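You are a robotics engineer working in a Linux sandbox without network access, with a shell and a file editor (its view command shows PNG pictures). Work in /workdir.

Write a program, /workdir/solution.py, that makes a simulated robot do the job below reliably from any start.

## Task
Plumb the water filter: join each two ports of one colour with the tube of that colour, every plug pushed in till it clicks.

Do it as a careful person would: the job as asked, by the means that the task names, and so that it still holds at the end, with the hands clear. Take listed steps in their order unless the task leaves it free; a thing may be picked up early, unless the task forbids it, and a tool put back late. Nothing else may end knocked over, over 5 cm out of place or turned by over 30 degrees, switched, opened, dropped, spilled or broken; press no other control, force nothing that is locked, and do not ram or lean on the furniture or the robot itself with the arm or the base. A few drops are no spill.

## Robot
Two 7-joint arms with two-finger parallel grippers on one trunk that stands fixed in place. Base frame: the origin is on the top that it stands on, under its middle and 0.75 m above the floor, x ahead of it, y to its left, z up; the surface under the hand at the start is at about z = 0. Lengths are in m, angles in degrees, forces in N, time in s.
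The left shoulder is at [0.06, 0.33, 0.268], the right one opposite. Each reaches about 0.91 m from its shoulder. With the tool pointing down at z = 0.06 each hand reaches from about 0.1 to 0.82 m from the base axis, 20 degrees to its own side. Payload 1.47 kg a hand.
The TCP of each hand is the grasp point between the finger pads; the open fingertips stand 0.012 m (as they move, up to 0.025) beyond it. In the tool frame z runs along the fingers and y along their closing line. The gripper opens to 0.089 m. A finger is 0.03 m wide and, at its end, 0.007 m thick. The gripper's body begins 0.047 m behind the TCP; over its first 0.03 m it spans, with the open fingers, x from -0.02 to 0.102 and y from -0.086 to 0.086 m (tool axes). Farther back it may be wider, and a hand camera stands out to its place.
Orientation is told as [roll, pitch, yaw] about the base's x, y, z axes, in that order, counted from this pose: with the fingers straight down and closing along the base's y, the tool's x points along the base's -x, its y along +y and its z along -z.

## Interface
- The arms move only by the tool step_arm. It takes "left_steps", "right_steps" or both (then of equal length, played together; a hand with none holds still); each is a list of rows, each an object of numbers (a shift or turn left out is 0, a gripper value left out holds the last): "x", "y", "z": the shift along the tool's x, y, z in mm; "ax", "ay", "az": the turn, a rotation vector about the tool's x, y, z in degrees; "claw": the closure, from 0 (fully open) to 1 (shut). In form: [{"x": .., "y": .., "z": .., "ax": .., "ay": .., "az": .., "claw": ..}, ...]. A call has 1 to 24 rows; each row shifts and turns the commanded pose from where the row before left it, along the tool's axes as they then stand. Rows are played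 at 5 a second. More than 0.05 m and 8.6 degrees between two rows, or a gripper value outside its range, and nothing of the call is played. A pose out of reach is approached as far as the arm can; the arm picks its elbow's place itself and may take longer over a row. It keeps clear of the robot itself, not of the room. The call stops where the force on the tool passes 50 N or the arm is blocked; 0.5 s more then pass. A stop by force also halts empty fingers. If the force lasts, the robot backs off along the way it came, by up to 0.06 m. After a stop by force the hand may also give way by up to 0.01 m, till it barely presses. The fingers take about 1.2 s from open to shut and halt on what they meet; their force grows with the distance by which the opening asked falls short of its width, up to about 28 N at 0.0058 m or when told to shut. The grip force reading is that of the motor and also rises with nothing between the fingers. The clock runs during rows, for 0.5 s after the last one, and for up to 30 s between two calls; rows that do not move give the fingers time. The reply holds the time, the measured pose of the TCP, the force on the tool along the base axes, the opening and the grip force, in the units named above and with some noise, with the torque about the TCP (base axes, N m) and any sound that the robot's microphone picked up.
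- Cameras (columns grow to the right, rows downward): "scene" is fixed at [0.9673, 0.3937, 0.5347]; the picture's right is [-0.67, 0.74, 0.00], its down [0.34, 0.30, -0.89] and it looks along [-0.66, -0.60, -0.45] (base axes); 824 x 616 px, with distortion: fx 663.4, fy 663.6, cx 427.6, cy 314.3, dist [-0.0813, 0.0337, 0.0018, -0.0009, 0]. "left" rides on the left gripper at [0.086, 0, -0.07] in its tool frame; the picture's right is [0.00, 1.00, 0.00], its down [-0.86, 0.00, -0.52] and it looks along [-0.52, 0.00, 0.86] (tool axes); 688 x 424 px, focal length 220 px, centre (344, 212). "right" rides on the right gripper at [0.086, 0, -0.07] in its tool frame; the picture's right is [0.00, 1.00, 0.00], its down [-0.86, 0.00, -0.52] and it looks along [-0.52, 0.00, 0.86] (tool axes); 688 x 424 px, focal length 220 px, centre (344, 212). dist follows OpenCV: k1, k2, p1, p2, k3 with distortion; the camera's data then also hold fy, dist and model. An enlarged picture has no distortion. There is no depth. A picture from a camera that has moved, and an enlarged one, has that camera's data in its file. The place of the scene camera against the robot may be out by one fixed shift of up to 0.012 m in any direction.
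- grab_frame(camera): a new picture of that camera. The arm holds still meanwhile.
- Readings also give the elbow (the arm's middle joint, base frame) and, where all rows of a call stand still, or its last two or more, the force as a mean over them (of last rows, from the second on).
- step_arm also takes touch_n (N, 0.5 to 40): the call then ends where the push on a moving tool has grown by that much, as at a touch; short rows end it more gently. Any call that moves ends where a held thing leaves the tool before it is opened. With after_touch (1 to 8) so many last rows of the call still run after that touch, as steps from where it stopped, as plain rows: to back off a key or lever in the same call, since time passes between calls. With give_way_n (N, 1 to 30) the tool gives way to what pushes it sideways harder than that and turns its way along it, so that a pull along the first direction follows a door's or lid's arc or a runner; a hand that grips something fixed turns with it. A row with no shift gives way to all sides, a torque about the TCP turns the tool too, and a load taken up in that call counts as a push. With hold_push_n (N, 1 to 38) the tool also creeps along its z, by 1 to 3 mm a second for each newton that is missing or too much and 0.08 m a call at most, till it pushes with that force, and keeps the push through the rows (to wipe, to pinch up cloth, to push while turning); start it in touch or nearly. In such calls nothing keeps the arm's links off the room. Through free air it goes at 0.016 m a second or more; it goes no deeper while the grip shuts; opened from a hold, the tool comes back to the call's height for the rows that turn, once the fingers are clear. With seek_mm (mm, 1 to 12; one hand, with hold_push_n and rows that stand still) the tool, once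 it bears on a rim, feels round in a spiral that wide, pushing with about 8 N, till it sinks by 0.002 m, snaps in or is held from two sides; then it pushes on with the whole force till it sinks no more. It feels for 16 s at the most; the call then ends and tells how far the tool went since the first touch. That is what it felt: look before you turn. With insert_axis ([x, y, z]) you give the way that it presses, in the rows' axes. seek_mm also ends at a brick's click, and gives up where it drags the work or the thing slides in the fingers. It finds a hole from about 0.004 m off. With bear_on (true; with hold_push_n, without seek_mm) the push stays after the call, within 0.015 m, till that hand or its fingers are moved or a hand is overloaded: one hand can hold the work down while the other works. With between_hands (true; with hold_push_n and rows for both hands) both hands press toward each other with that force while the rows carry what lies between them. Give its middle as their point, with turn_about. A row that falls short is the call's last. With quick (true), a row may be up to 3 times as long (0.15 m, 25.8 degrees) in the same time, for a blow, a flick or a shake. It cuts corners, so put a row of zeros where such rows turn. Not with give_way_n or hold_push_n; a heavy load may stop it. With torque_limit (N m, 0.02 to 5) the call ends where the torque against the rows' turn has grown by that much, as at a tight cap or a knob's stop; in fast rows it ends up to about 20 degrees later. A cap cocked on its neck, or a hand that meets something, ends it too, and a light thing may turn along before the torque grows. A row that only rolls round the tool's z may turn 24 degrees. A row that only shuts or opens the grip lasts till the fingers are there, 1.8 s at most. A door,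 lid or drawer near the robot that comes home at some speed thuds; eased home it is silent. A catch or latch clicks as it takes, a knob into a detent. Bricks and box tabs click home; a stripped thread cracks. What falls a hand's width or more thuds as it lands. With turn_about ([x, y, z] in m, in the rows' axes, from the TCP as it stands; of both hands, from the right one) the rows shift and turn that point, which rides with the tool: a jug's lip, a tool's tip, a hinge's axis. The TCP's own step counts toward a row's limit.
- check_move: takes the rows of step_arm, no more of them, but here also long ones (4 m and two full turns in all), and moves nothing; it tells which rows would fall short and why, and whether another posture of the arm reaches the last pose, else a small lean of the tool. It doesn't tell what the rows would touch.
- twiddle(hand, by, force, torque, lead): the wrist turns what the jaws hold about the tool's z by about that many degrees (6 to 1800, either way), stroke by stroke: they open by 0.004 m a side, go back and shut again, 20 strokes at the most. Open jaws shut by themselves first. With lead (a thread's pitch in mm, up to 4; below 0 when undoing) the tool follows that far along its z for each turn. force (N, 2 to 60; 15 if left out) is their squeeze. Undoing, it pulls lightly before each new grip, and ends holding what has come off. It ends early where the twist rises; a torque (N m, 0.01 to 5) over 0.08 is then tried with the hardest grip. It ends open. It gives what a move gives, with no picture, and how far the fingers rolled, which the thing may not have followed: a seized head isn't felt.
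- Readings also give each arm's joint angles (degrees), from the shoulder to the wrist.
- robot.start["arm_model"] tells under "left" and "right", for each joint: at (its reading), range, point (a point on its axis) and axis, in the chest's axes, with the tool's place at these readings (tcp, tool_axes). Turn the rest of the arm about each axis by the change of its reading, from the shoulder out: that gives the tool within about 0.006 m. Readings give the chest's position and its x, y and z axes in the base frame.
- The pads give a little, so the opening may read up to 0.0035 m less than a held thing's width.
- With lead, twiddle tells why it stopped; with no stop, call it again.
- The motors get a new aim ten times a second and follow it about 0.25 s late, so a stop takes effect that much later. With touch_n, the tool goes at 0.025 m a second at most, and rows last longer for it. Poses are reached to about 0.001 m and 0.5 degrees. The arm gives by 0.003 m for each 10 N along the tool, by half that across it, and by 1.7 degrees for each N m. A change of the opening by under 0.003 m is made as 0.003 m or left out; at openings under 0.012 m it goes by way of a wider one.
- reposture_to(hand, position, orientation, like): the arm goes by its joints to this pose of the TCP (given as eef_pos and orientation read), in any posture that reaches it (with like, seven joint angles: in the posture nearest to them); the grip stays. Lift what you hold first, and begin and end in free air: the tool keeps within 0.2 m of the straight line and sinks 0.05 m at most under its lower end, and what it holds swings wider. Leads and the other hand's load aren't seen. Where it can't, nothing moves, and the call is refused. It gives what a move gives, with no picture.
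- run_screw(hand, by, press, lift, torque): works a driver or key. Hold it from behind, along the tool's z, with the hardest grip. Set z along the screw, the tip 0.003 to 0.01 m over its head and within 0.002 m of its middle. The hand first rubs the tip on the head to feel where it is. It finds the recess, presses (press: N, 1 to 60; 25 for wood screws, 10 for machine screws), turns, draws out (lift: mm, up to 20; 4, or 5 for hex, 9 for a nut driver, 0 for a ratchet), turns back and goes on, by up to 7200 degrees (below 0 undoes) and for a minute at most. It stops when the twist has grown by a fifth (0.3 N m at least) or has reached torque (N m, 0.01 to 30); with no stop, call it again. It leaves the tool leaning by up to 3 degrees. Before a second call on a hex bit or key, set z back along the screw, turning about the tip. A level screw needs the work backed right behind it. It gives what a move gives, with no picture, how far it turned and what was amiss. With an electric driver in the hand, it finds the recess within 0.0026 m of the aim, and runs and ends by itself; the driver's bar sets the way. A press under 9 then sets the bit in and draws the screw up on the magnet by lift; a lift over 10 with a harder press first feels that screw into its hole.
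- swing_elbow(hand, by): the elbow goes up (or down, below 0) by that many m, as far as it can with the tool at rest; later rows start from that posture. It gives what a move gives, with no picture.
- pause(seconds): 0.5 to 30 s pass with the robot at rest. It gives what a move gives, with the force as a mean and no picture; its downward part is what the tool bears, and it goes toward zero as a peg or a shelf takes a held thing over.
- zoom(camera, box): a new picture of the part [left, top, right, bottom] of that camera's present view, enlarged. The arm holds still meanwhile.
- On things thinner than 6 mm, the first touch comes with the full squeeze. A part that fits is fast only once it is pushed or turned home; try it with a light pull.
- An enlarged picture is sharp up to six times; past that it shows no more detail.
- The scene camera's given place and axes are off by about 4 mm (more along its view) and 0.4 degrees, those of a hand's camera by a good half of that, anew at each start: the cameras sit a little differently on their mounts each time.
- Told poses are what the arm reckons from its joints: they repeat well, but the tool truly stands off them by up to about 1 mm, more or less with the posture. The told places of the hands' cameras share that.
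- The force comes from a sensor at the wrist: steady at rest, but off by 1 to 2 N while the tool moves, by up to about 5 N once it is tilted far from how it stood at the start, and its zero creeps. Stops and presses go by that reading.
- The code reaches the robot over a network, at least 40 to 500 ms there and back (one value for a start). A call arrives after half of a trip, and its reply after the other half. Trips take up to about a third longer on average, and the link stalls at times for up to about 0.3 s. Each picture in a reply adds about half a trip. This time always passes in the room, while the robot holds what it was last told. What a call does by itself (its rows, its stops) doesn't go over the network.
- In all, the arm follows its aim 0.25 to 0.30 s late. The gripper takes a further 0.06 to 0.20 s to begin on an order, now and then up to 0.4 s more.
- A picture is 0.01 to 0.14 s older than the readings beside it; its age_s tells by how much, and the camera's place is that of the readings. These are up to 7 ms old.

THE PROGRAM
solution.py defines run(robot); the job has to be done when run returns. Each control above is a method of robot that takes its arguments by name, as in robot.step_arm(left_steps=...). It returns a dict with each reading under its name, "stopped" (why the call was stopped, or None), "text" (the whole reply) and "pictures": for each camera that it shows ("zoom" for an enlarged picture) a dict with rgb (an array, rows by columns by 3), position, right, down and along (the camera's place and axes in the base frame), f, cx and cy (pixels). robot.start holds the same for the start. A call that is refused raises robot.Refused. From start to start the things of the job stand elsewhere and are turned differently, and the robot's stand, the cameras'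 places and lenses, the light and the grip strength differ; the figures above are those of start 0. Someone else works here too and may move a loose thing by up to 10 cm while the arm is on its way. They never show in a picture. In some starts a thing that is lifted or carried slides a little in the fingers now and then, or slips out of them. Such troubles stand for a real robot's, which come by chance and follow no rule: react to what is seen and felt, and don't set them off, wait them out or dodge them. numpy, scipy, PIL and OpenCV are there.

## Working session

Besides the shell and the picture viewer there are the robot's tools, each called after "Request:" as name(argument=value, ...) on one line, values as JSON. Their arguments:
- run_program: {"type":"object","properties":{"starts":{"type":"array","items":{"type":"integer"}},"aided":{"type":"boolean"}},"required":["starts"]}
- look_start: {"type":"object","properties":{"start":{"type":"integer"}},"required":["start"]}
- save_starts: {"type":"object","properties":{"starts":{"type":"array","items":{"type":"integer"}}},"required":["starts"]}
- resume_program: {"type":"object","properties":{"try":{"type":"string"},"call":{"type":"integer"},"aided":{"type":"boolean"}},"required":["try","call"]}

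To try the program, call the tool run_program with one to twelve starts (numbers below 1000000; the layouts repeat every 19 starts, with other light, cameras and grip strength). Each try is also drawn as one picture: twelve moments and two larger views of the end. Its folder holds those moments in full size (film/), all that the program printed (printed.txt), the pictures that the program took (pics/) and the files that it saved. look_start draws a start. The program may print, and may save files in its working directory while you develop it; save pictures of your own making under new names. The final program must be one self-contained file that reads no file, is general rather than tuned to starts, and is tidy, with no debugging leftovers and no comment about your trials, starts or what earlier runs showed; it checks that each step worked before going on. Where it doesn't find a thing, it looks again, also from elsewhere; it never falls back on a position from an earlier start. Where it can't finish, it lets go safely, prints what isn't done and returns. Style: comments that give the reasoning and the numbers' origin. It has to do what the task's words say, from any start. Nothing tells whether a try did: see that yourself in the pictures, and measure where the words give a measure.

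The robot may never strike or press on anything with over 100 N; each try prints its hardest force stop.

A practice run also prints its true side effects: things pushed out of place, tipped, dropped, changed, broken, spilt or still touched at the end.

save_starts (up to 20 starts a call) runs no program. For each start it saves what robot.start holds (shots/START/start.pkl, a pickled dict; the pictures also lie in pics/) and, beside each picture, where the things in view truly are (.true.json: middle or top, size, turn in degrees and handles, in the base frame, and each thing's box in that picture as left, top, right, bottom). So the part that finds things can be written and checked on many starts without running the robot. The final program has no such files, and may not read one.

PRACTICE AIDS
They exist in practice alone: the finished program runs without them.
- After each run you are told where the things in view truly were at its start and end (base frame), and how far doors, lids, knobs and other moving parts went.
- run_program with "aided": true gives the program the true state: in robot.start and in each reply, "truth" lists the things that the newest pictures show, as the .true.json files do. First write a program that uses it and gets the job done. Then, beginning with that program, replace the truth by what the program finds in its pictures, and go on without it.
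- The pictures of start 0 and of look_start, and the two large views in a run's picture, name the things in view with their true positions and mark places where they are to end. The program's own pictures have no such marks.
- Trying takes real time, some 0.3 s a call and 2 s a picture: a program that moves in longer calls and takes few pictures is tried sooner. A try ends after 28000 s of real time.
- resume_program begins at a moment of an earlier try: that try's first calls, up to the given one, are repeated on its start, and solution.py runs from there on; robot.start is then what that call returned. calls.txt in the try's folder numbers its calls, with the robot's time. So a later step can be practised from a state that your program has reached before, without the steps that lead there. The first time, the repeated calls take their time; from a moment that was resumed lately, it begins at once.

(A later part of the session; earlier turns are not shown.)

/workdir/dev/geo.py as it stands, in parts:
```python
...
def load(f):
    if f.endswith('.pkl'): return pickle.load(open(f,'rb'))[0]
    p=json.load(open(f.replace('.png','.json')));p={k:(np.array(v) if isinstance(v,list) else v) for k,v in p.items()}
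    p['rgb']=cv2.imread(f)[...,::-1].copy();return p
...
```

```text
truly, at the start (base frame, m): green tube middle [0.572, -0.33, 0.004]; green plug middle [0.462, -0.316, 0.007], turned 67.0 degrees; green plug middle [0.486, -0.261, 0.007], turned 67.0 degrees; red tube middle [0.512, -0.149, 0.004]; red plug middle [0.409, -0.189, 0.007], turned 96.0 degrees; red plug middle [0.403, -0.129, 0.007], turned 96.0 degrees; orange tube middle [0.486, -0.002, 0.004]; orange plug middle [0.407, -0.078, 0.007], turned 119.0 degrees; orange plug middle [0.385, -0.035, 0.007], turned 125.0 degrees; blue tube middle [0.509, 0.09, 0.005]; blue plug middle [0.417, 0.14, 0.008], turned -102.0 degrees; blue plug middle [0.403, 0.114, 0.008], turned -117.0 degrees; yellow tube middle [0.5, 0.207, 0.004]; yellow plug middle [0.404, 0.155, 0.007], turned 103.0 degrees; yellow plug middle [0.39, 0.212, 0.007], turned 103.0 degrees; purple tube middle [0.518, 0.388, 0.004]
truly, at the end (base frame, m): green tube middle [0.572, -0.33, 0.004]; green plug middle [0.462, -0.316, 0.007], turned 67.0 degrees; green plug middle [0.486, -0.261, 0.007], turned 67.0 degrees; red tube middle [0.512, -0.149, 0.004]; red plug middle [0.409, -0.189, 0.007], turned 96.0 degrees; red plug middle [0.403, -0.129, 0.007], turned 96.0 degrees; orange tube middle [0.486, -0.002, 0.004]; orange plug middle [0.407, -0.078, 0.007], turned 119.0 degrees; orange plug middle [0.385, -0.035, 0.007], turned 125.0 degrees; blue tube middle [0.509, 0.09, 0.005]; blue plug middle [0.417, 0.14, 0.008], turned -102.0 degrees; blue plug middle [0.403, 0.114, 0.008], turned -117.0 degrees; yellow tube middle [0.5, 0.207, 0.004]; yellow plug middle [0.404, 0.155, 0.007], turned 103.0 degrees; yellow plug middle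 [0.39, 0.212, 0.007], turned 103.0 degrees; purple tube middle [0.518, 0.388, 0.004]
189, 0.007], 'size': [0.015, 0.013, 0.043], 'yaw': 96.0, 'tilt': 90, 'foot_top_z': [0.0, 0.013]}, {'name': 'red plug', 'centre': [0.403, -0.129, 0.007], 'size': [0.015, 0.013, 0.043], 'yaw': 96.0, 'tilt': 90, 'foot_top_z': [0.0, 0.013]}, {'name': 'orange tube', 'centre': [0.486, -0.002, 0.004], 'corners': [[0.546, -0.001, 0.003], [0.526, 0.047, 0.003], [0.407, -0.019, 0.007], [0.431, -0.064, 0.007]], 'top_z': 0.007}, {'name': 'orange plug', 'centre': [0.407, -0.078, 0.007], 'size': [0.015, 0.013, 0.043], 'yaw': 119.0, 'tilt': 90, 'foot_top_z': [0.0, 0.013]}, {'name': 'orange plug', 'centre': [0.385, -0.035, 0.007], 'size': [0.015, 0.013, 0.043], 'yaw': 125.0, 'tilt': 90, 'foot_top_z': [0.0, 0.013]}, {'name': 'blue tube', 'centre': [0.509, 0.09, 0.005], 'corners': [[0.577, 0.075, 0.003], [0.444, 0.134, 0.006], [0.428, 0.102, 0.006], [0.56, 0.049, 0.003]], 'top_z': 0.006}, {'name': 'blue plug', 'centre': [0.417, 0.14, 0.008], 'size': [0.015, 0.013, 0.043], 'yaw': -102.0, 'tilt': 94, 'foot_top_z': [0.0, 0.016]}, {'name': 'blue plug', 'centre': [0.403, 0.114, 0.008], 'size': [0.015, 0.013, 0.043], 'yaw': -117.0, 'tilt': 93, 'foot_top_z': [0.0, 0.015]}, {'name': 'yellow tube', 'centre': [0.5, 0.207, 0.004], 'corners': [[0.558, 0.191, 0.003], [0.551, 0.243, 0.003], [0.417, 0.219, 0.007], [0.431, 0.161, 0.007]], 'top_z': 0.007}, {'name': 'yellow plug', 'centre': [0.404, 0.155, 0.007], 'size': [0.015, 0.013, 0.043], 'yaw': 103.0, 'tilt': 90, 'foot_top_z': [0.0, 0.013]}, {'name': 'yellow plug', 'centre': [0.39, 0.212, 0.007], 'size': [0.015, 0.013, 0.043], 'yaw': 103.0, 'tilt': 90, 'foot_top_z': [0.0, 0.013]}, {'name': 'purple tube', 'centre': [0.518, 0.388, 0.004], 'corners': [[0.579, 0.397, 0.003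], [0.449, 0.436, 0.007], [0.435, 0.378, 0.007], [0.562, 0.348, 0.003]], 'top_z': 0.007}], 'pictures': {}}
top [269.4  -5.9 104.9] 68.4
[269.3  -8.5 105.1] [0.5 0.  0.7] 70.2 ['clock: 70.2', "left joints allow a turn about the tool's z of: [220.0, -120.0]", 'stops so far: 1, the hardest at 50 N', 'stopped in row 6 (left hand): the force on the tool passed its limit at 50 N (the readings are from after the stop); the commanded pose is now the measured one']
right 0 0.3 [ 5.65 -0.31 -2.7 ] [ 0.3 -0.4  0.1]
right 1 0.7 [10.94 -2.51 -3.23] [ 0.3 -0.3 -0.1]
right 2 2.7 [12.43 -3.55 -1.81] [ 0.3 -0.3  0. ]
right 3 4.6 [14.02 -2.75 -2.2 ] [ 0.4 -0.2  0.1]
right 4 6.4 [15.45 -3.87 -0.9 ] [ 0.3 -0.3  0.1]
right 5 10.5 [13.13 -2.6   2.24] [ 0.5 -0.3  0. ]
after [-0.39  0.11 -0.3 ]

start 18: the program ran to its end; ended at 77 s after 62 calls; force stops 0; side effects: none; picture: runs/009_start18/film.png
truly, at the start (base frame, m): green tube middle [0.56, -0.256, 0.004]; green plug middle [0.462, -0.308, 0.007], turned 102.0 degrees; green plug middle [0.45, -0.249, 0.007], turned 102.0 degrees; red tube middle [0.479, -0.129, 0.004]; red plug middle [0.394, -0.199, 0.007], turned 114.0 degrees; red plug middle [0.37, -0.145, 0.007], turned 114.0 degrees; orange tube middle [0.503, -0.061, 0.014]; orange plug middle [0.404, -0.072, 0.01], turned -69.0 degrees; orange plug middle [0.4, -0.048, 0.008], turned -112.0 degrees; blue tube middle [0.44, -0.012, 0.008]; blue plug middle [0.345, 0.045, 0.007], turned 42.0 degrees; blue plug middle [0.396, 0.092, 0.007], turned 39.0 degrees; yellow tube middle [0.503, 0.193, 0.004]; yellow plug middle [0.402, 0.148, 0.007], turned 98.0 degrees; yellow plug middle [0.394, 0.208, 0.007], turned 98.0 degrees; purple tube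 middle [0.478, 0.41, 0.004]
truly, at the end (base frame, m): green tube middle [0.56, -0.256, 0.004]; green plug middle [0.462, -0.308, 0.007], turned 102.0 degrees; green plug middle [0.45, -0.249, 0.007], turned 102.0 degrees; red tube middle [0.479, -0.129, 0.004]; red plug middle [0.394, -0.199, 0.007], turned 114.0 degrees; red plug middle [0.37, -0.145, 0.007], turned 114.0 degrees; orange tube middle [0.503, -0.061, 0.014]; orange plug middle [0.404, -0.072, 0.01], turned -69.0 degrees; orange plug middle [0.4, -0.048, 0.008], turned -112.0 degrees; blue tube middle [0.44, -0.012, 0.008]; blue plug middle [0.345, 0.045, 0.007], turned 42.0 degrees; blue plug middle [0.396, 0.092, 0.007], turned 39.0 degrees; yellow tube middle [0.503, 0.193, 0.004]; yellow plug middle [0.402, 0.148, 0.007], turned 98.0 degrees; yellow plug middle [0.394, 0.208, 0.007], turned 98.0 degrees; purple tube middle [0.478, 0.41, 0.004]
.004], 'corners': [[0.544, -0.12, 0.003], [0.528, -0.088, 0.003], [0.395, -0.133, 0.007], [0.419, -0.188, 0.007]], 'top_z': 0.007}, {'name': 'red plug', 'centre': [0.394, -0.199, 0.007], 'size': [0.015, 0.013, 0.043], 'yaw': 114.0, 'tilt': 90, 'foot_top_z': [0.0, 0.013]}, {'name': 'red plug', 'centre': [0.37, -0.145, 0.007], 'size': [0.015, 0.013, 0.043], 'yaw': 114.0, 'tilt': 90, 'foot_top_z': [0.0, 0.013]}, {'name': 'orange tube', 'centre': [0.503, -0.061, 0.014], 'corners': [[0.558, -0.084, 0.025], [0.557, -0.037, 0.005], [0.426, -0.057, 0.013], [0.43, -0.064, 0.007]], 'top_z': 0.028}, {'name': 'orange plug', 'centre': [0.404, -0.072, 0.01], 'size': [0.015, 0.013, 0.043], 'yaw': -69.0, 'tilt': 97, 'foot_top_z': [-0.002, 0.022]}, {'name': 'orange plug', 'centre': [0.4, -0.048, 0.008], 'size': [0.015, 0.013, 0.043], 'yaw': -112.0, 'tilt': 80, 'foot_top_z':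 [-0.004, 0.021]}, {'name': 'blue tube', 'centre': [0.44, -0.012, 0.008], 'corners': [[0.496, -0.046, 0.01], [0.414, 0.07, 0.007], [0.364, 0.025, 0.007], [0.468, -0.07, 0.013]], 'top_z': 0.013}, {'name': 'blue plug', 'centre': [0.345, 0.045, 0.007], 'size': [0.015, 0.013, 0.043], 'yaw': 42.0, 'tilt': 89, 'foot_top_z': [0.0, 0.014]}, {'name': 'blue plug', 'centre': [0.396, 0.092, 0.007], 'size': [0.015, 0.013, 0.043], 'yaw': 39.0, 'tilt': 90, 'foot_top_z': [0.0, 0.013]}, {'name': 'yellow tube', 'centre': [0.503, 0.193, 0.004], 'corners': [[0.559, 0.171, 0.003], [0.557, 0.223, 0.003], [0.421, 0.212, 0.007], [0.43, 0.152, 0.007]], 'top_z': 0.007}, {'name': 'yellow plug', 'centre': [0.402, 0.148, 0.007], 'size': [0.015, 0.013, 0.043], 'yaw': 98.0, 'tilt': 90, 'foot_top_z': [0.0, 0.013]}, {'name': 'yellow plug', 'centre': [0.394, 0.208, 0.007], 'size': [0.015, 0.013, 0.043], 'yaw': 98.0, 'tilt': 90, 'foot_top_z': [0.0, 0.013]}, {'name': 'purple tube', 'centre': [0.478, 0.41, 0.004], 'corners': [[0.538, 0.413, 0.003], [0.515, 0.46, 0.003], [0.395, 0.395, 0.007], [0.427, 0.344, 0.007]], 'top_z': 0.007}], 'pictures': {}}
top [250.9  19.6 105.5] 61.8
[251.5  24.6 105. ] [-7.6 -6.2 31.4] 64.1 ['clock: 64.1', "right joints allow a turn about the tool's z of: [110.0, -230.0]"]
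left 0 0.1 [ 5.11  1.81 -0.68] [-7.6 -5.8 31.2]
left 1 0.4 [10.3   0.84 -4.12] [-8.  -5.9 31.5]
left 2 0.7 [16.84  1.85 -8.18] [-7.4 -5.7 31.3]
left 3 1.0 [ 21.2    2.3  -11.37] [-7.6 -5.6 31.4]
left 4 1.9 [ 25.65   1.9  -12.69] [-7.7 -5.3 31.2]
left 5 4.4 [26.32  2.13 -9.58] [-9.6 -4.5 31.2]
right arm: fell short
after [  0.57  -5.95 -13.9 ]
```

```bash
cd /workdir; ls; ls dev; cat dev/p1_core.py; cat dev/p2_arm.py
```

```text
dev
pics
runs
shots
solution.py
start0
base0.py
d1.py
d2.py
e1.py
e2.py
e3.py
e4.py
e5.py
geo.py
mont.py
p1_core.py
p2_arm.py
t1.py
t2.py
t3.py
import numpy as np
import cv2
from scipy.optimize import least_squares, linear_sum_assignment
from scipy.spatial.transform import Rotation

UP = np.array([0.0, 0.0, 1.0])
PORTS = 12
PORT_PITCH = 0.058
PORT_Z = 0.041
DISC_R = 0.0175
HUES = {"red": 355, "orange": 18, "yellow": 45, "green": 130, "blue": 220, "purple": 275}
FULL_GAP = 0.0889


def heading(angle):
    """Level unit vector, `angle` degrees from the base's x."""
    return np.array([np.cos(np.radians(angle)), np.sin(np.radians(angle)), 0.0])


def angle_of(v):
    return float(np.degrees(np.arctan2(v[1], v[0])))


def wrap(angle):
    return (angle + 180.0) % 360.0 - 180.0


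def tool_axes(angle, lean):
    """Fingers down, the camera's side towards `angle`, the wrist leaning that way by `lean`."""
    return Rotation.from_euler("yz", [lean, angle], degrees=True).as_matrix() @ np.diag([1.0, -1.0, -1.0])


class View:
    def __init__(self, picture, fix=np.zeros(6)):
        self.picture = picture
        self.rgb = np.asarray(picture["rgb"])
        self.told = np.array([picture["right"], picture["down"], picture["along"]], float).T
        self.focal = np.array([picture["f"], picture.get("fy", picture["f"])], float)
        self.centre = np.array([picture["cx"], picture["cy"]], float) - 0.5
        self.dist = np.array(picture["dist"], float) if "dist" in picture else None
        self.correct(fix)

    def correct(self, fix):
        self.origin = np.array(self.picture["position"], float) + self.told @ fix[:3]
        self.axes = self.told @ Rotation.from_rotvec(fix[3:]).as_matrix()

    def project(self, points):
        local = (np.asarray(points) - self.origin) @ self.axes
        xy = local[..., :2] / np.maximum(local[..., 2:], 1e-3)
        if self.dist is not None:
            k1, k2, p1, p2, _ = self.dist
            xy = np.clip(xy, -1.2, 1.2)
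            x, y = xy[..., 0], xy[..., 1]
            r2 = x * x + y * y
            gain = 1 + k1 * r2 + k2 * r2 * r2
            xy = np.stack([x * gain + 2 * p1 * x * y + p2 * (r2 + 2 * x * x),
                           y * gain + 2 * p2 * x * y + p1 * (r2 + 2 * y * y)], -1)
        return xy * self.focal + self.centre

    def rays(self, pixels):
        xy = (np.asarray(pixels, float) - self.centre) / self.focal
        if self.dist is not None:
            xy = cv2.undistortPoints(xy.reshape(-1, 1, 2), np.eye(3), self.dist).reshape(xy.shape)
        return np.concatenate([xy, np.ones_like(xy[..., :1])], -1) @ self.axes.T

    def on_plane(self, pixels, point, normal):
        rays = self.rays(pixels)
        return self.origin + rays * (((point - self.origin) @ normal) / (rays @ normal))[..., None]

    def sample(self, points, image=None):
        """Colours at a 2-D array of 3-D points; black outside the picture."""
        px = self.project(points).astype(np.float32)
        image = self.rgb.astype(np.float32) if image is None else image
        return cv2.remap(image, px[..., 0], px[..., 1], cv2.INTER_LINEAR)


def saturation(rgb):
    top = rgb.max(-1)
    return (top - rgb.min(-1)) / (top + 12.0)


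class Filter:
    def __init__(self, x, y, angle):
        self.pose = np.array([x, y, angle], float)

    @property
    def out(self):
        return heading(self.pose[2])

    @property
    def along(self):
        return heading(self.pose[2] + 90)

    def port(self, index):
        middle = np.array([self.pose[0], self.pose[1], PORT_Z])
        return middle + (np.asarray(index)[..., None] - (PORTS - 1) / 2) * PORT_PITCH * self.along


def round_blobs(view):
    """Centres, at port height, of the coloured blobs that have a disc's size and shape."""
    sat = saturation(cv2.GaussianBlur(view.rgb.astype(np.float32), (0, 0), 0.8))
    found = []
    for level in (0.35, 0.42, 0.5, 0.58, 0.66):
        mask = cv2.morphologyEx((sat > level).astype(np.uint8), cv2.MORPH_OPEN, np.ones((3, 3), np.uint8))
        for outline in cv2.findContours(mask, cv2.RETR_LIST, cv2.CHAIN_APPROX_NONE)[0]:
            if not 16 < len(outline) < 600 or cv2.contourArea(outline, True) > 0:
                continue
            centre, (minor, major), _ = cv2.fitEllipse(outline)
            fill = cv2.contourArea(outline) / (np.pi / 4 * minor * major + 1e-6)
            if not (0.92 < fill < 1.08 and major < 3.5 * minor) or view.rays(centre)[2] > -0.05:
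                continue
            point = view.on_plane(centre, PORT_Z * UP, UP)
            size = 2 * DISC_R * view.focal[0] / ((point - view.origin) @ view.axes[:, 2])
            if 0.6 < major / size < 1.8 and all(np.linalg.norm(point - p) > 0.015 for p in found):
                found.append(point)
    return np.array(found).reshape(-1, 3)


def find_filter(view):
    """The filter's rough pose from a picture that shows both of its end ports, else None."""
    blobs, best = round_blobs(view), None
    for first in blobs:
        for last in blobs:
            length = np.linalg.norm(last - first)
            if last[1] <= first[1] or abs(length / (PORT_PITCH * (PORTS - 1)) - 1) > 0.12:
                continue
            row = np.linspace(first, last, PORTS)
            miss = np.linalg.norm(row[:, None] - blobs, axis=-1).min(1)
            score = np.clip(1 - (miss / 0.015) ** 2, 0, 1).sum()
            if score > 7 and (best is None or score > best[0]):
                best = score, first, last
    if best is None:
        return None
    _, first, last = best
    return Filter(*((first + last) / 2)[:2], angle_of(last - first) - 90)


def disc_centre(view, guess, along):
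    """Pixel of the centre of the disc that lies within 20 mm of `guess` on the face, else None."""
    cell, half = 0.0005, 90
    steps = np.arange(-half, half + 1) * cell
    patch = view.sample(guess + steps[None, :, None] * along + steps[:, None, None] * UP)
    sat = cv2.GaussianBlur(saturation(patch), (0, 0), 1.0)
    radius = DISC_R / cell
    r = np.hypot(*np.mgrid[-44:45, -44:45])
    inside, outside = (r > radius - 9) & (r < radius - 2), (r > radius + 2) & (r < radius + 9)
    kernel = (inside / inside.sum() - outside / outside.sum()).astype(np.float32)
    response = cv2.matchTemplate(sat, kernel, cv2.TM_CCORR)
    _, contrast, _, corner = cv2.minMaxLoc(response)
    if contrast < 0.15:
        return None
    centre = np.array(corner) + 44.0
    turn = np.linspace(0, 2 * np.pi, 72, endpoint=False)
    spokes = np.stack([np.cos(turn), np.sin(turn)], -1)
    radii = radius + np.arange(-8, 8.01, 0.25)
    grid = (centre + spokes[:, None] * radii[:, None]).astype(np.float32)
    colours = cv2.remap(patch, grid[..., 0], grid[..., 1], cv2.INTER_LINEAR)
    inner, outer = colours[:, :10].mean(1), colours[:, -10:].mean(1)
    clear = (saturation(inner) - saturation(outer) > 0.6 * contrast) & (outer.min(-1) > 1.5 * inner.min(-1) + 8)
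    if clear.sum() < 30:
        return None
    step = outer - inner
    share = np.einsum("srk,sk->sr", colours - inner[:, None], step) / ((step ** 2).sum(-1)[:, None] + 1e-6)
    edge = radii[0] + 0.25 * (np.clip(1 - share, 0, 1).sum(1) - 0.5)
    terms = np.c_[spokes, np.ones(len(spokes))][clear]
    fit = least_squares(lambda p: terms @ p - edge[clear], [0, 0, radius], loss="cauchy", f_scale=0.4)
    good = np.abs(fit.fun) < 1.0
    if good.sum() < 30 or np.linalg.norm(spokes[clear][good].mean(0)) > 0.55 or abs(fit.x[2] - radius) > 3:
        return None
    shift = (centre + fit.x[:2] - half) * cell
    disc_centre.radius = fit.x[2] * cell
    return view.project(guess + shift[0] * along + shift[1] * UP)


def see_ports(view, unit):
    """{port index: pixel} of the discs that this view shows clearly."""
    seen = {}
    size = np.array(view.rgb.shape[1::-1])
    for index in range(PORTS):
        place = unit.port(index)
        pixel, ray = view.project(place), view.origin - place
        if (pixel > 0).all() and (pixel < size).all() and ray @ unit.out > 0.35 * np.linalg.norm(ray):
            pixel = disc_centre(view, place, unit.along)
            if pixel is not None:
                seen[index] = pixel
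    return seen


class Blocked(Exception):
    """A move ended short of its goal."""


class Arm:
    def __init__(self, robot, name, state):
        self.robot, self.name, self.state = robot, name, state
        self.side = 1 if name == "left" else -1
        model = robot.start["arm_model"][name]
        self.shoulder = np.array(model["point"][0], float) + robot.start["chest position"]
        self.fix = np.zeros(6)
        wrist = np.sign(model["axis"][6][2]) * self.read("joint angles")[6]
        self.angle = self.bearing(self.position) + wrist
        self.adopt_measured_pose()

    def read(self, key):
        return np.array(self.state[f"{self.name}_{key}"], float)

    @property
    def position(self):
        return self.read("eef_pos")

    @property
    def axes(self):
        turn = Rotation.from_euler("xyz", self.read("orientation"), degrees=True)
        return turn.as_matrix() @ np.diag([-1.0, 1.0, -1.0])

    def bearing(self, point):
        return angle_of(point - self.shoulder)

    def adopt_measured_pose(self):
        self.aim, self.aim_axes = self.position, self.axes
        self.angle += wrap(angle_of(self.aim_axes[:, 0]) - self.angle)
        self.lean = float(np.degrees(np.arcsin(-self.aim_axes[2, 0])))

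    def plan(self, path, step=0.048, gap=None):
        """Rows along the waypoints (position, angle, lean); the aim is moved to their end."""
        rows = []
        for goal, angle, lean in path:
            start, turn, tip = self.aim, angle - self.angle, lean - self.lean
            count = int(max(1, np.ceil(np.linalg.norm(goal - start) / step), np.ceil(np.hypot(turn, tip) / 8.0)))
            for left in np.arange(count - 1, -1, -1) / count:
                point, axes = goal + (start - goal) * left, tool_axes(angle - turn * left, lean - tip * left)
                shift = self.aim_axes.T @ (point - self.aim) * 1000
                spin = Rotation.from_matrix(self.aim_axes.T @ axes).as_rotvec(degrees=True)
                rows.append(dict(zip(("x", "y", "z", "ax", "ay", "az"), map(float, [*shift, *spin]))))
                self.aim, self.aim_axes = point, axes
            self.angle, self.lean = angle, lean
        if gap is not None:
            rows[0]["claw"] = float(np.clip(1 - gap / FULL_GAP, 0, 1))
        return rows

    def play(self, rows, **options):
        reply = None
        for first in range(0, len(rows), 24):
            reply = self.robot.step_arm(**{f"{self.name}_steps": rows[first:first + 24]}, **options)
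            self.state.update(reply)
            if reply["stopped"]:
                self.adopt_measured_pose()
                break
        return reply

    def move(self, *path, step=0.048, gap=None):
        reply = self.play(self.plan(path, step, gap) + [{}])
        if reply["stopped"] or np.linalg.norm(self.position - self.aim) > 0.008:
            raise Blocked(f"{self.name} arm: {reply['stopped'] or 'fell short'}")

    def look(self, box=None):
        if box is None:
            reply = self.robot.grab_frame(camera=self.name)
        else:
            reply = self.robot.zoom(camera=self.name, box=[int(round(b)) for b in box])
        return View(next(iter(reply["pictures"].values())), self.fix)


def move_both(arms, paths, gap=None):
    rows = [arm.plan(path, gap=gap) for arm, path in zip(arms, paths)]
    count = max(map(len, rows)) + 1
    rows = [r + [{}] * (count - len(r)) for r in rows]
    for first in range(0, count, 24):
        reply = arms[0].robot.step_arm(**{f"{a.name}_steps": r[first:first + 24] for a, r in zip(arms, rows)})
        arms[0].state.update(reply)
        if reply["stopped"]:
            for arm in arms:
                arm.adopt_measured_pose()
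            raise Blocked(reply["stopped"])
```

```bash
cd /workdir; cat dev/d2.py; cat dev/t2.py; ls runs; ls runs/009_start0
```

```text
import pickle
N=[0]
def keep(v,arm,tag):
    pickle.dump(dict(pic=v.picture,state={k:x for k,x in arm.state.items() if k not in('pictures','arm_model')},truth=arm.robot.start['truth'],hand=arm.name),open(f'd{N[0]:03d}_{arm.name}_{tag}.pkl','wb'));N[0]+=1
def run(robot):
    np.set_printoptions(precision=2,suppress=True)
    state=dict(robot.start)
    L,R=arms=[Arm(robot,n,state) for n in('left','right')]
    truth=robot.start['truth']
    unit=find_filter(View(robot.start['pictures']['scene']))
    unit.pose[0]+=0.006
    def at(d,s,z): 
        p=unit.port(5.5)+unit.out*d+unit.along*s;p[2]=z;return p
    A=unit.pose[2]
    look=lambda a:(at(0.12,a.side*0.25,0.29),A,-10)
    park=lambda a:(np.array([0.36,a.side*0.48,0.33]),0,0)
    move_both(arms,[[look(a)] for a in arms])
    for a in arms:
        keep(a.look(),a,'over');keep(a.look([145,5,543,250]),a,'over2')
    for a,o in((R,L),(L,R)):
        s=a.side
        y0=np.clip(s*0.12,s*0.33-0.3-unit.pose[1],s*0.33+0.3-unit.pose[1])
        move_both([a,o],[[(at(0.20,y0,0.20),A,22)],[park(o)]])
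        keep(a.look(),a,'cal')
        for d,y,z,an,le in[(0.13,-0.08,0.10,-35,15),(0.13,0.08,0.10,35,15),(0.09,0.0,0.075,0,10)]:
            a.move((at(d,y0+s*y,z),A+s*an,le));keep(a.look(),a,'cal')
        plugs=[t for t in truth if 'plug' in t['name'] and (t['centre'][1]-unit.pose[1]*0.3)*s>0]
        for t in plugs[:6]:
            an=wrap(2*(t['yaw']-90))/2
            if abs(an)>70: continue
            c=np.array(t['centre']);c[2]=0.075
            try: a.move((c+heading(an)*0.012,an,10),gap=0.03)
            except Blocked as e: print(e);a.adopt_measured_pose();continue
            keep(a.look([229,130,459,272]),a,'close')
        a.move((a.aim+UP*0.05,A,10),gap=FULL_GAP)
        a.move((at(0.12,y0,0.3),A,0))
    a,o=(R,L) if unit.pose[1]>0 else (L,R);s=a.side
    move_both([a,o],[[(at(0.05,s*0.319,0.3),A,10)],[(at(0.0,-s*0.1,0.3),A,0)]],gap=0.013)
    r=robot.check_move(**{a.name+'_steps':[dict(x=500.,y=0.,z=100.),dict(x=-500.,z=-100.)]});print(r)
    r=robot.check_move(**{a.name+'_steps':[dict(x=50.,y=0.,z=100.),dict(az=200.),dict(az=-400.)]});print(r)
    r=robot.check_move(**{a.name+'_steps':[dict(x=50.,y=0.,z=100.)]});print(r)
    P=at(0.05,s*0.319,0.055)
    a.move((P,A,10))
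    H=at(-0.02,0.04 if s>0 else -0.07,0.145)
    o.move((H+UP*0.15,A,0),(H,A,0))
    r=o.play(o.plan([(H-UP*0.05,A,0)],step=0.005),touch_n=3);print('top',o.position*1000,state['clock'])
    r=o.play([{}]*8,hold_push_n=30,bear_on=True);print(o.position*1000,o.read('ft_force'),state['clock'],[l for l in r['text'].split('\n') if not l.startswith(('left_','right_','chest'))])
    r=a.play(a.plan([(P-unit.out*0.06,A,10)],step=0.005),touch_n=3)
    p0=a.position
    for k in range(6):
        a.play(a.plan([(a.aim-unit.out*0.003,A,10)])+[{},{}])
        print(a.name,k,round((p0-a.position)@unit.out*1000,1),a.read('mean force'),o.read('ft_force'))
    a.move((P+UP*0.03,A,10),gap=FULL_GAP)
    o.adopt_measured_pose()
    try:o.move((H+UP*0.1,A,0))
    except Blocked as e:print(e)
    print('after',(o.position-o.aim)*1000)
exec(open('p1_core.py').read())
import pickle,time,glob,sys
np.set_printoptions(precision=2,suppress=True,linewidth=200)
for d in sorted(glob.glob('../runs/008_start*')):
    st=d.split('start')[-1]
    s=pickle.load(open(f'../shots/{st}/start.pkl','rb'))
    f0=find_filter(View(s['pictures']['scene']))
    for hand in ('right','left'):
        fs=sorted(glob.glob(f'{d}/*_{hand}_cal*.pkl'))
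        vs=[View(pickle.load(open(x,'rb'))['pic']) for x in fs]
        f=find_filter(vs[0])
        print(st,hand,'found',f is not None and (f.pose-f0.pose)*[1000,1000,1])
        if f is None: f=Filter(*f0.pose)
        obs=[(v,see_ports(v,f)) for v in vs]
        print('  ',[list(o) for v,o in obs])
        obs=[(v,np.array(list(o)),np.array(list(o.values()))) for v,o in obs if o]
        if len(obs)<3: continue
        def res(p,free=True):
            u=Filter(*p[:3]);out=[]
            for v,i,px in obs:
                v.correct(p[3:9])
                P=u.port(i)+UP*p[9]+(i[:,None]-5.5)*p[10]*u.along
                depth=(P-v.origin)@v.axes[:,2]
                out.append(((v.project(P)-px)/v.focal*depth[:,None]).ravel()*1000)
            return np.concatenate(out+[p[3:6]/.003*.3,p[6:9]/.005*.3])
        r=least_squares(res,[*f.pose,0,0,0,0,0,0,0,0],x_scale=[.001,.001,.1]+[.001]*8)
        p=r.x
        print('   pose',p[:3]*[1000,1000,1],'fix',p[3:6]*1000,np.degrees(p[6:9]),'z',round((PORT_Z+p[9])*1000,2),'pitch',round((PORT_PITCH+p[10])*1000,3),'rms',r.fun[:-6].std().round(3),np.abs(r.fun[:-6]).max().round(2))
        k=0;o=[]
        for v,i,px in obs:
            o.append(r.fun[k:k+2*len(i)].reshape(-1,2).mean(0));k+=2*len(i)
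        print('   per view',np.array(o).ravel())
002_start1
003_start5
004_start5
005_start5
006_start5
007_start5
008_start0
008_start12
008_start4
008_start8
009_start0
009_start1
009_start10
009_start11
009_start13
009_start14
009_start16
009_start17
009_start18
009_start2
009_start6
009_start7
calls.txt
d000_left_over.pkl
d001_left_over2.pkl
d002_right_over.pkl
d003_right_over2.pkl
d004_right_cal.pkl
d005_right_cal.pkl
d006_right_cal.pkl
d007_right_cal.pkl
d008_right_close.pkl
d009_right_close.pkl
d010_right_close.pkl
d011_right_close.pkl
d012_right_close.pkl
d013_right_close.pkl
d014_left_cal.pkl
d015_left_cal.pkl
d016_left_cal.pkl
d017_left_cal.pkl
d018_left_close.pkl
d019_left_close.pkl
d020_left_close.pkl
film
film.png
pics
printed.txt
solution.py
```

```bash
cd /workdir; head -c 3500 runs/009_start0/printed.txt | cut -c1-1100; echo; python3 -c "
import pickle
d=pickle.load(open('runs/009_start0/d001_left_over2.pkl','rb'))
print({k:(v if k!='rgb' else v.shape) for k,v in d['pic'].items()})
for t in d['truth']: print(t)
"
```

```text
{'stopped': None, 'text': 'left hand would fall short: row 1, 2 (row 1: the arm is stretched; short by 0.135 m and 0.0 degrees; another posture of the arm reaches the last pose)', 'left hand would fall short': 'row 1, 2 (row 1: the arm is stretched; short by 0.135 m and 0.0 degrees; another posture of the arm reaches the last pose)', 'truth': [{'name': 'green tube', 'centre': [0.634, -0.363, 0.003], 'corners': [[0.7, -0.372, 0.001], [0.694, -0.336, 0.001], [0.551, -0.346, 0.007], [0.561, -0.405, 0.007]], 'top_z': 0.007}, {'name': 'green plug', 'centre': [0.533, -0.409, 0.007], 'size': [0.015, 0.013, 0.043], 'yaw': 99.0, 'tilt': 90, 'foot_top_z': [0.0, 0.013]}, {'name': 'green plug', 'centre': [0.524, -0.35, 0.007], 'size': [0.015, 0.013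, 0.043], 'yaw': 99.0, 'tilt': 90, 'foot_top_z': [0.0, 0.013]}, {'name': 'red tube', 'centre': [0.48, -0.38, 0.01], 'corners': [[0.538, -0.393, 0.018], [0.527, -0.344, 0.016], [0.398, -0.366, 0.007], [0.41, -0.425, 0.007]], 'top_z': 0.019}, {'name': 'red plug', 'centre': [0.383, -0.431, 0.007], 'size': [0.015, 0.013, 0.043], 'yaw': 102.0, 'tilt': 90, '
{'stopped': None, 'text': 'every row is in reach', 'every row is in reach': '', 'truth': [{'name': 'green tube', 'centre': [0.634, -0.363, 0.003], 'corners': [[0.7, -0.372, 0.001], [0.694, -0.336, 0.001], [0.551, -0.346, 0.007], [0.561, -0.405, 0.007]], 'top_z': 0.007}, {'name': 'green plug', 'centre': [0.533, -0.409, 0.007], 'size': [0.015, 0.013, 0.043], 'yaw': 99.0, 'tilt': 90, 'foot_top_z': [0.0, 0.013]}, {'name': 'green plug', 'centre': [0.524, -0.35, 0.007], 'size': [0.015, 0.013, 0.043], 'yaw': 99.0, 'tilt': 90, 'foot_top_z': [0.0, 0.013]}, {'name': 'red tube', 'centre': [0.48, -0.38, 0.01], 'corners': [[0.538, -0.393, 0.01

{'position': array([0.4967, 0.0754, 0.3744]), 'right': array([ 0.0381, -0.9993, -0.0037]), 'down': array([-0.9326, -0.0369,  0.3591]), 'along': array([-0.3589, -0.0102, -0.9333]), 'f': 379.8, 'cx': 344.0, 'cy': 358.1, 'age_s': 0.026, 'rgb': (424, 688, 3)}
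{'name': 'green tube', 'centre': [0.634, -0.363, 0.003], 'corners': [[0.7, -0.372, 0.001], [0.694, -0.336, 0.001], [0.551, -0.346, 0.007], [0.561, -0.405, 0.007]], 'top_z': 0.007}
{'name': 'green plug', 'centre': [0.533, -0.409, 0.007], 'size': [0.015, 0.013, 0.043], 'yaw': 99.0, 'tilt': 90, 'foot_top_z': [0.0, 0.013]}
{'name': 'green plug', 'centre': [0.524, -0.35, 0.007], 'size': [0.015, 0.013, 0.043], 'yaw': 99.0, 'tilt': 90, 'foot_top_z': [0.0, 0.013]}
{'name': 'red tube', 'centre': [0.48, -0.38, 0.01], 'corners': [[0.538, -0.393, 0.018], [0.527, -0.344, 0.016], [0.398, -0.366, 0.007], [0.41, -0.425, 0.007]], 'top_z': 0.019}
{'name': 'red plug', 'centre': [0.383, -0.431, 0.007], 'size': [0.015, 0.013, 0.043], 'yaw': 102.0, 'tilt': 90, 'foot_top_z': [0.0, 0.013]}
{'name': 'red plug', 'centre': [0.371, -0.372, 0.007], 'size': [0.015, 0.013, 0.043], 'yaw': 102.0, 'tilt': 90, 'foot_top_z': [0.0, 0.013]}
{'name': 'orange tube', 'centre': [0.577, -0.219, 0.005], 'corners': [[0.635, -0.232, 0.003], [0.62, -0.176, 0.003], [0.493, -0.208, 0.006], [0.511, -0.275, 0.006]], 'top_z': 0.007}
{'name': 'orange plug', 'centre': [0.466, -0.215, 0.007], 'size': [0.015, 0.013, 0.043], 'yaw': -75.0, 'tilt': 92, 'foot_top_z': [0.0, 0.015]}
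{'name': 'orange plug', 'centre': [0.485, -0.284, 0.007], 'size': [0.015, 0.013, 0.043], 'yaw': -71.0, 'tilt': 92, 'foot_top_z': [0.0, 0.015]}
{'name': 'blue tube', 'centre': [0.522, -0.081, 0.004], 'corners': [[0.587, -0.088, 0.003], [0.461, -0.022, 0.006], [0.437, -0.078, 0.007], [0.572, -0.122, 0.003]], 'top_z': 0.007}
{'name': 'blue plug', 'centre': [0.412, -0.067, 0.007], 'size': [0.015, 0.013, 0.043], 'yaw': 66.0, 'tilt': 90, 'foot_top_z': [0.0, 0.013]}
{'name': 'blue plug', 'centre': [0.436, -0.011, 0.007], 'size': [0.015, 0.013, 0.043], 'yaw': 67.0, 'tilt': 90, 'foot_top_z': [0.0, 0.013]}
{'name': 'yellow tube', 'centre': [0.579, 0.036, 0.004], 'corners': [[0.641, 0.036, 0.003], [0.617, 0.082, 0.003], [0.499, 0.026, 0.006], [0.514, -0.013, 0.006]], 'top_z': 0.006}
{'name': 'yellow plug', 'centre': [0.474, 0.014, 0.008], 'size': [0.015, 0.013, 0.043], 'yaw': -63.0, 'tilt': 93, 'foot_top_z': [0.0, 0.015]}
{'name': 'yellow plug', 'centre': [0.488, -0.02, 0.009], 'size': [0.015, 0.013, 0.043], 'yaw': -74.0, 'tilt': 97, 'foot_top_z': [0.0, 0.019]}
{'name': 'purple tube', 'centre': [0.5, 0.149, 0.004], 'corners': [[0.561, 0.149, 0.003], [0.437, 0.207, 0.007], [0.42, 0.153, 0.007], [0.54, 0.102, 0.003]], 'top_z': 0.007}
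```

```bash
cd /workdir; cat > dev/v1.py <<'E'
import pickle,sys,cv2,numpy as np
out=sys.argv[1];cols=int(sys.argv[2]);sc=float(sys.argv[3])
ims=[cv2.resize(pickle.load(open(f,'rb'))['pic']['rgb'],None,fx=sc,fy=sc,interpolation=cv2.INTER_AREA) for f in sys.argv[4:]]
h=max(i.shape[0] for i in ims);w=max(i.shape[1] for i in ims)
M=np.zeros((h*((len(ims)+cols-1)//cols),w*cols,3),np.uint8)
for k,i in enumerate(ims): M[h*(k//cols):h*(k//cols)+i.shape[0],w*(k%cols):w*(k%cols)+i.shape[1]]=i
cv2.imwrite(out,M[...,::-1])
E
python3 dev/v1.py /tmp/a.png 2 1 runs/009_start0/d00[0-3]*.pkl
```

```text
(no output)
```

View /tmp/a.png

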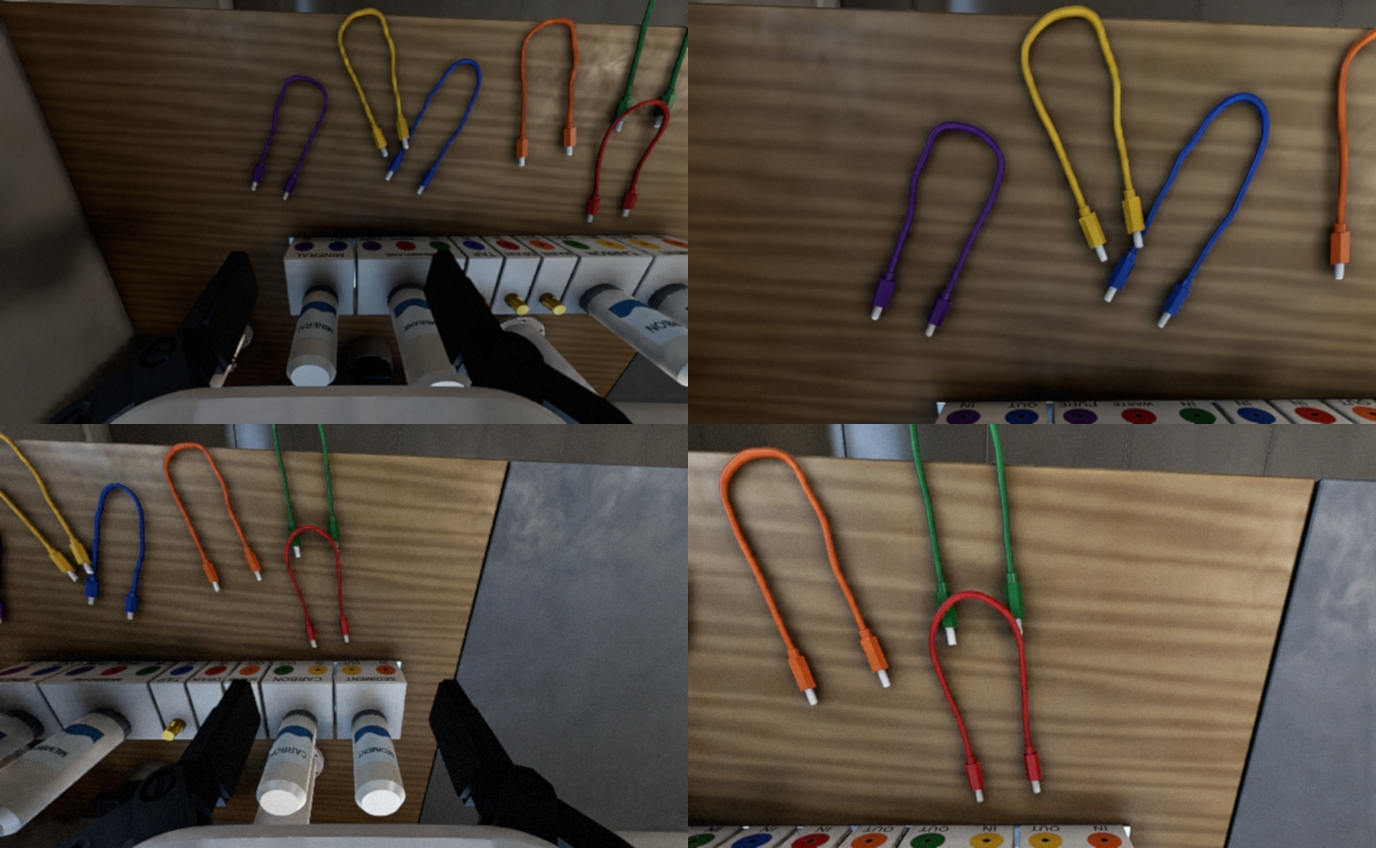

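```bash
cd /workdir; python3 dev/v1.py /tmp/a.png 4 0.7 $(for s in 1 2 6 7 10 11; do ls runs/009_start$s/d00[13]*.pkl; done); python3 dev/v1.py /tmp/b.png 4 0.7 $(for s in 13 14 16 17 18; do ls runs/009_start$s/d00[13]*.pkl; done); python3 dev/v1.py /tmp/c.png 4 0.6 $(ls runs/009_start{0,7}/*close*.pkl | head -16)
```

```text
(no output)
```

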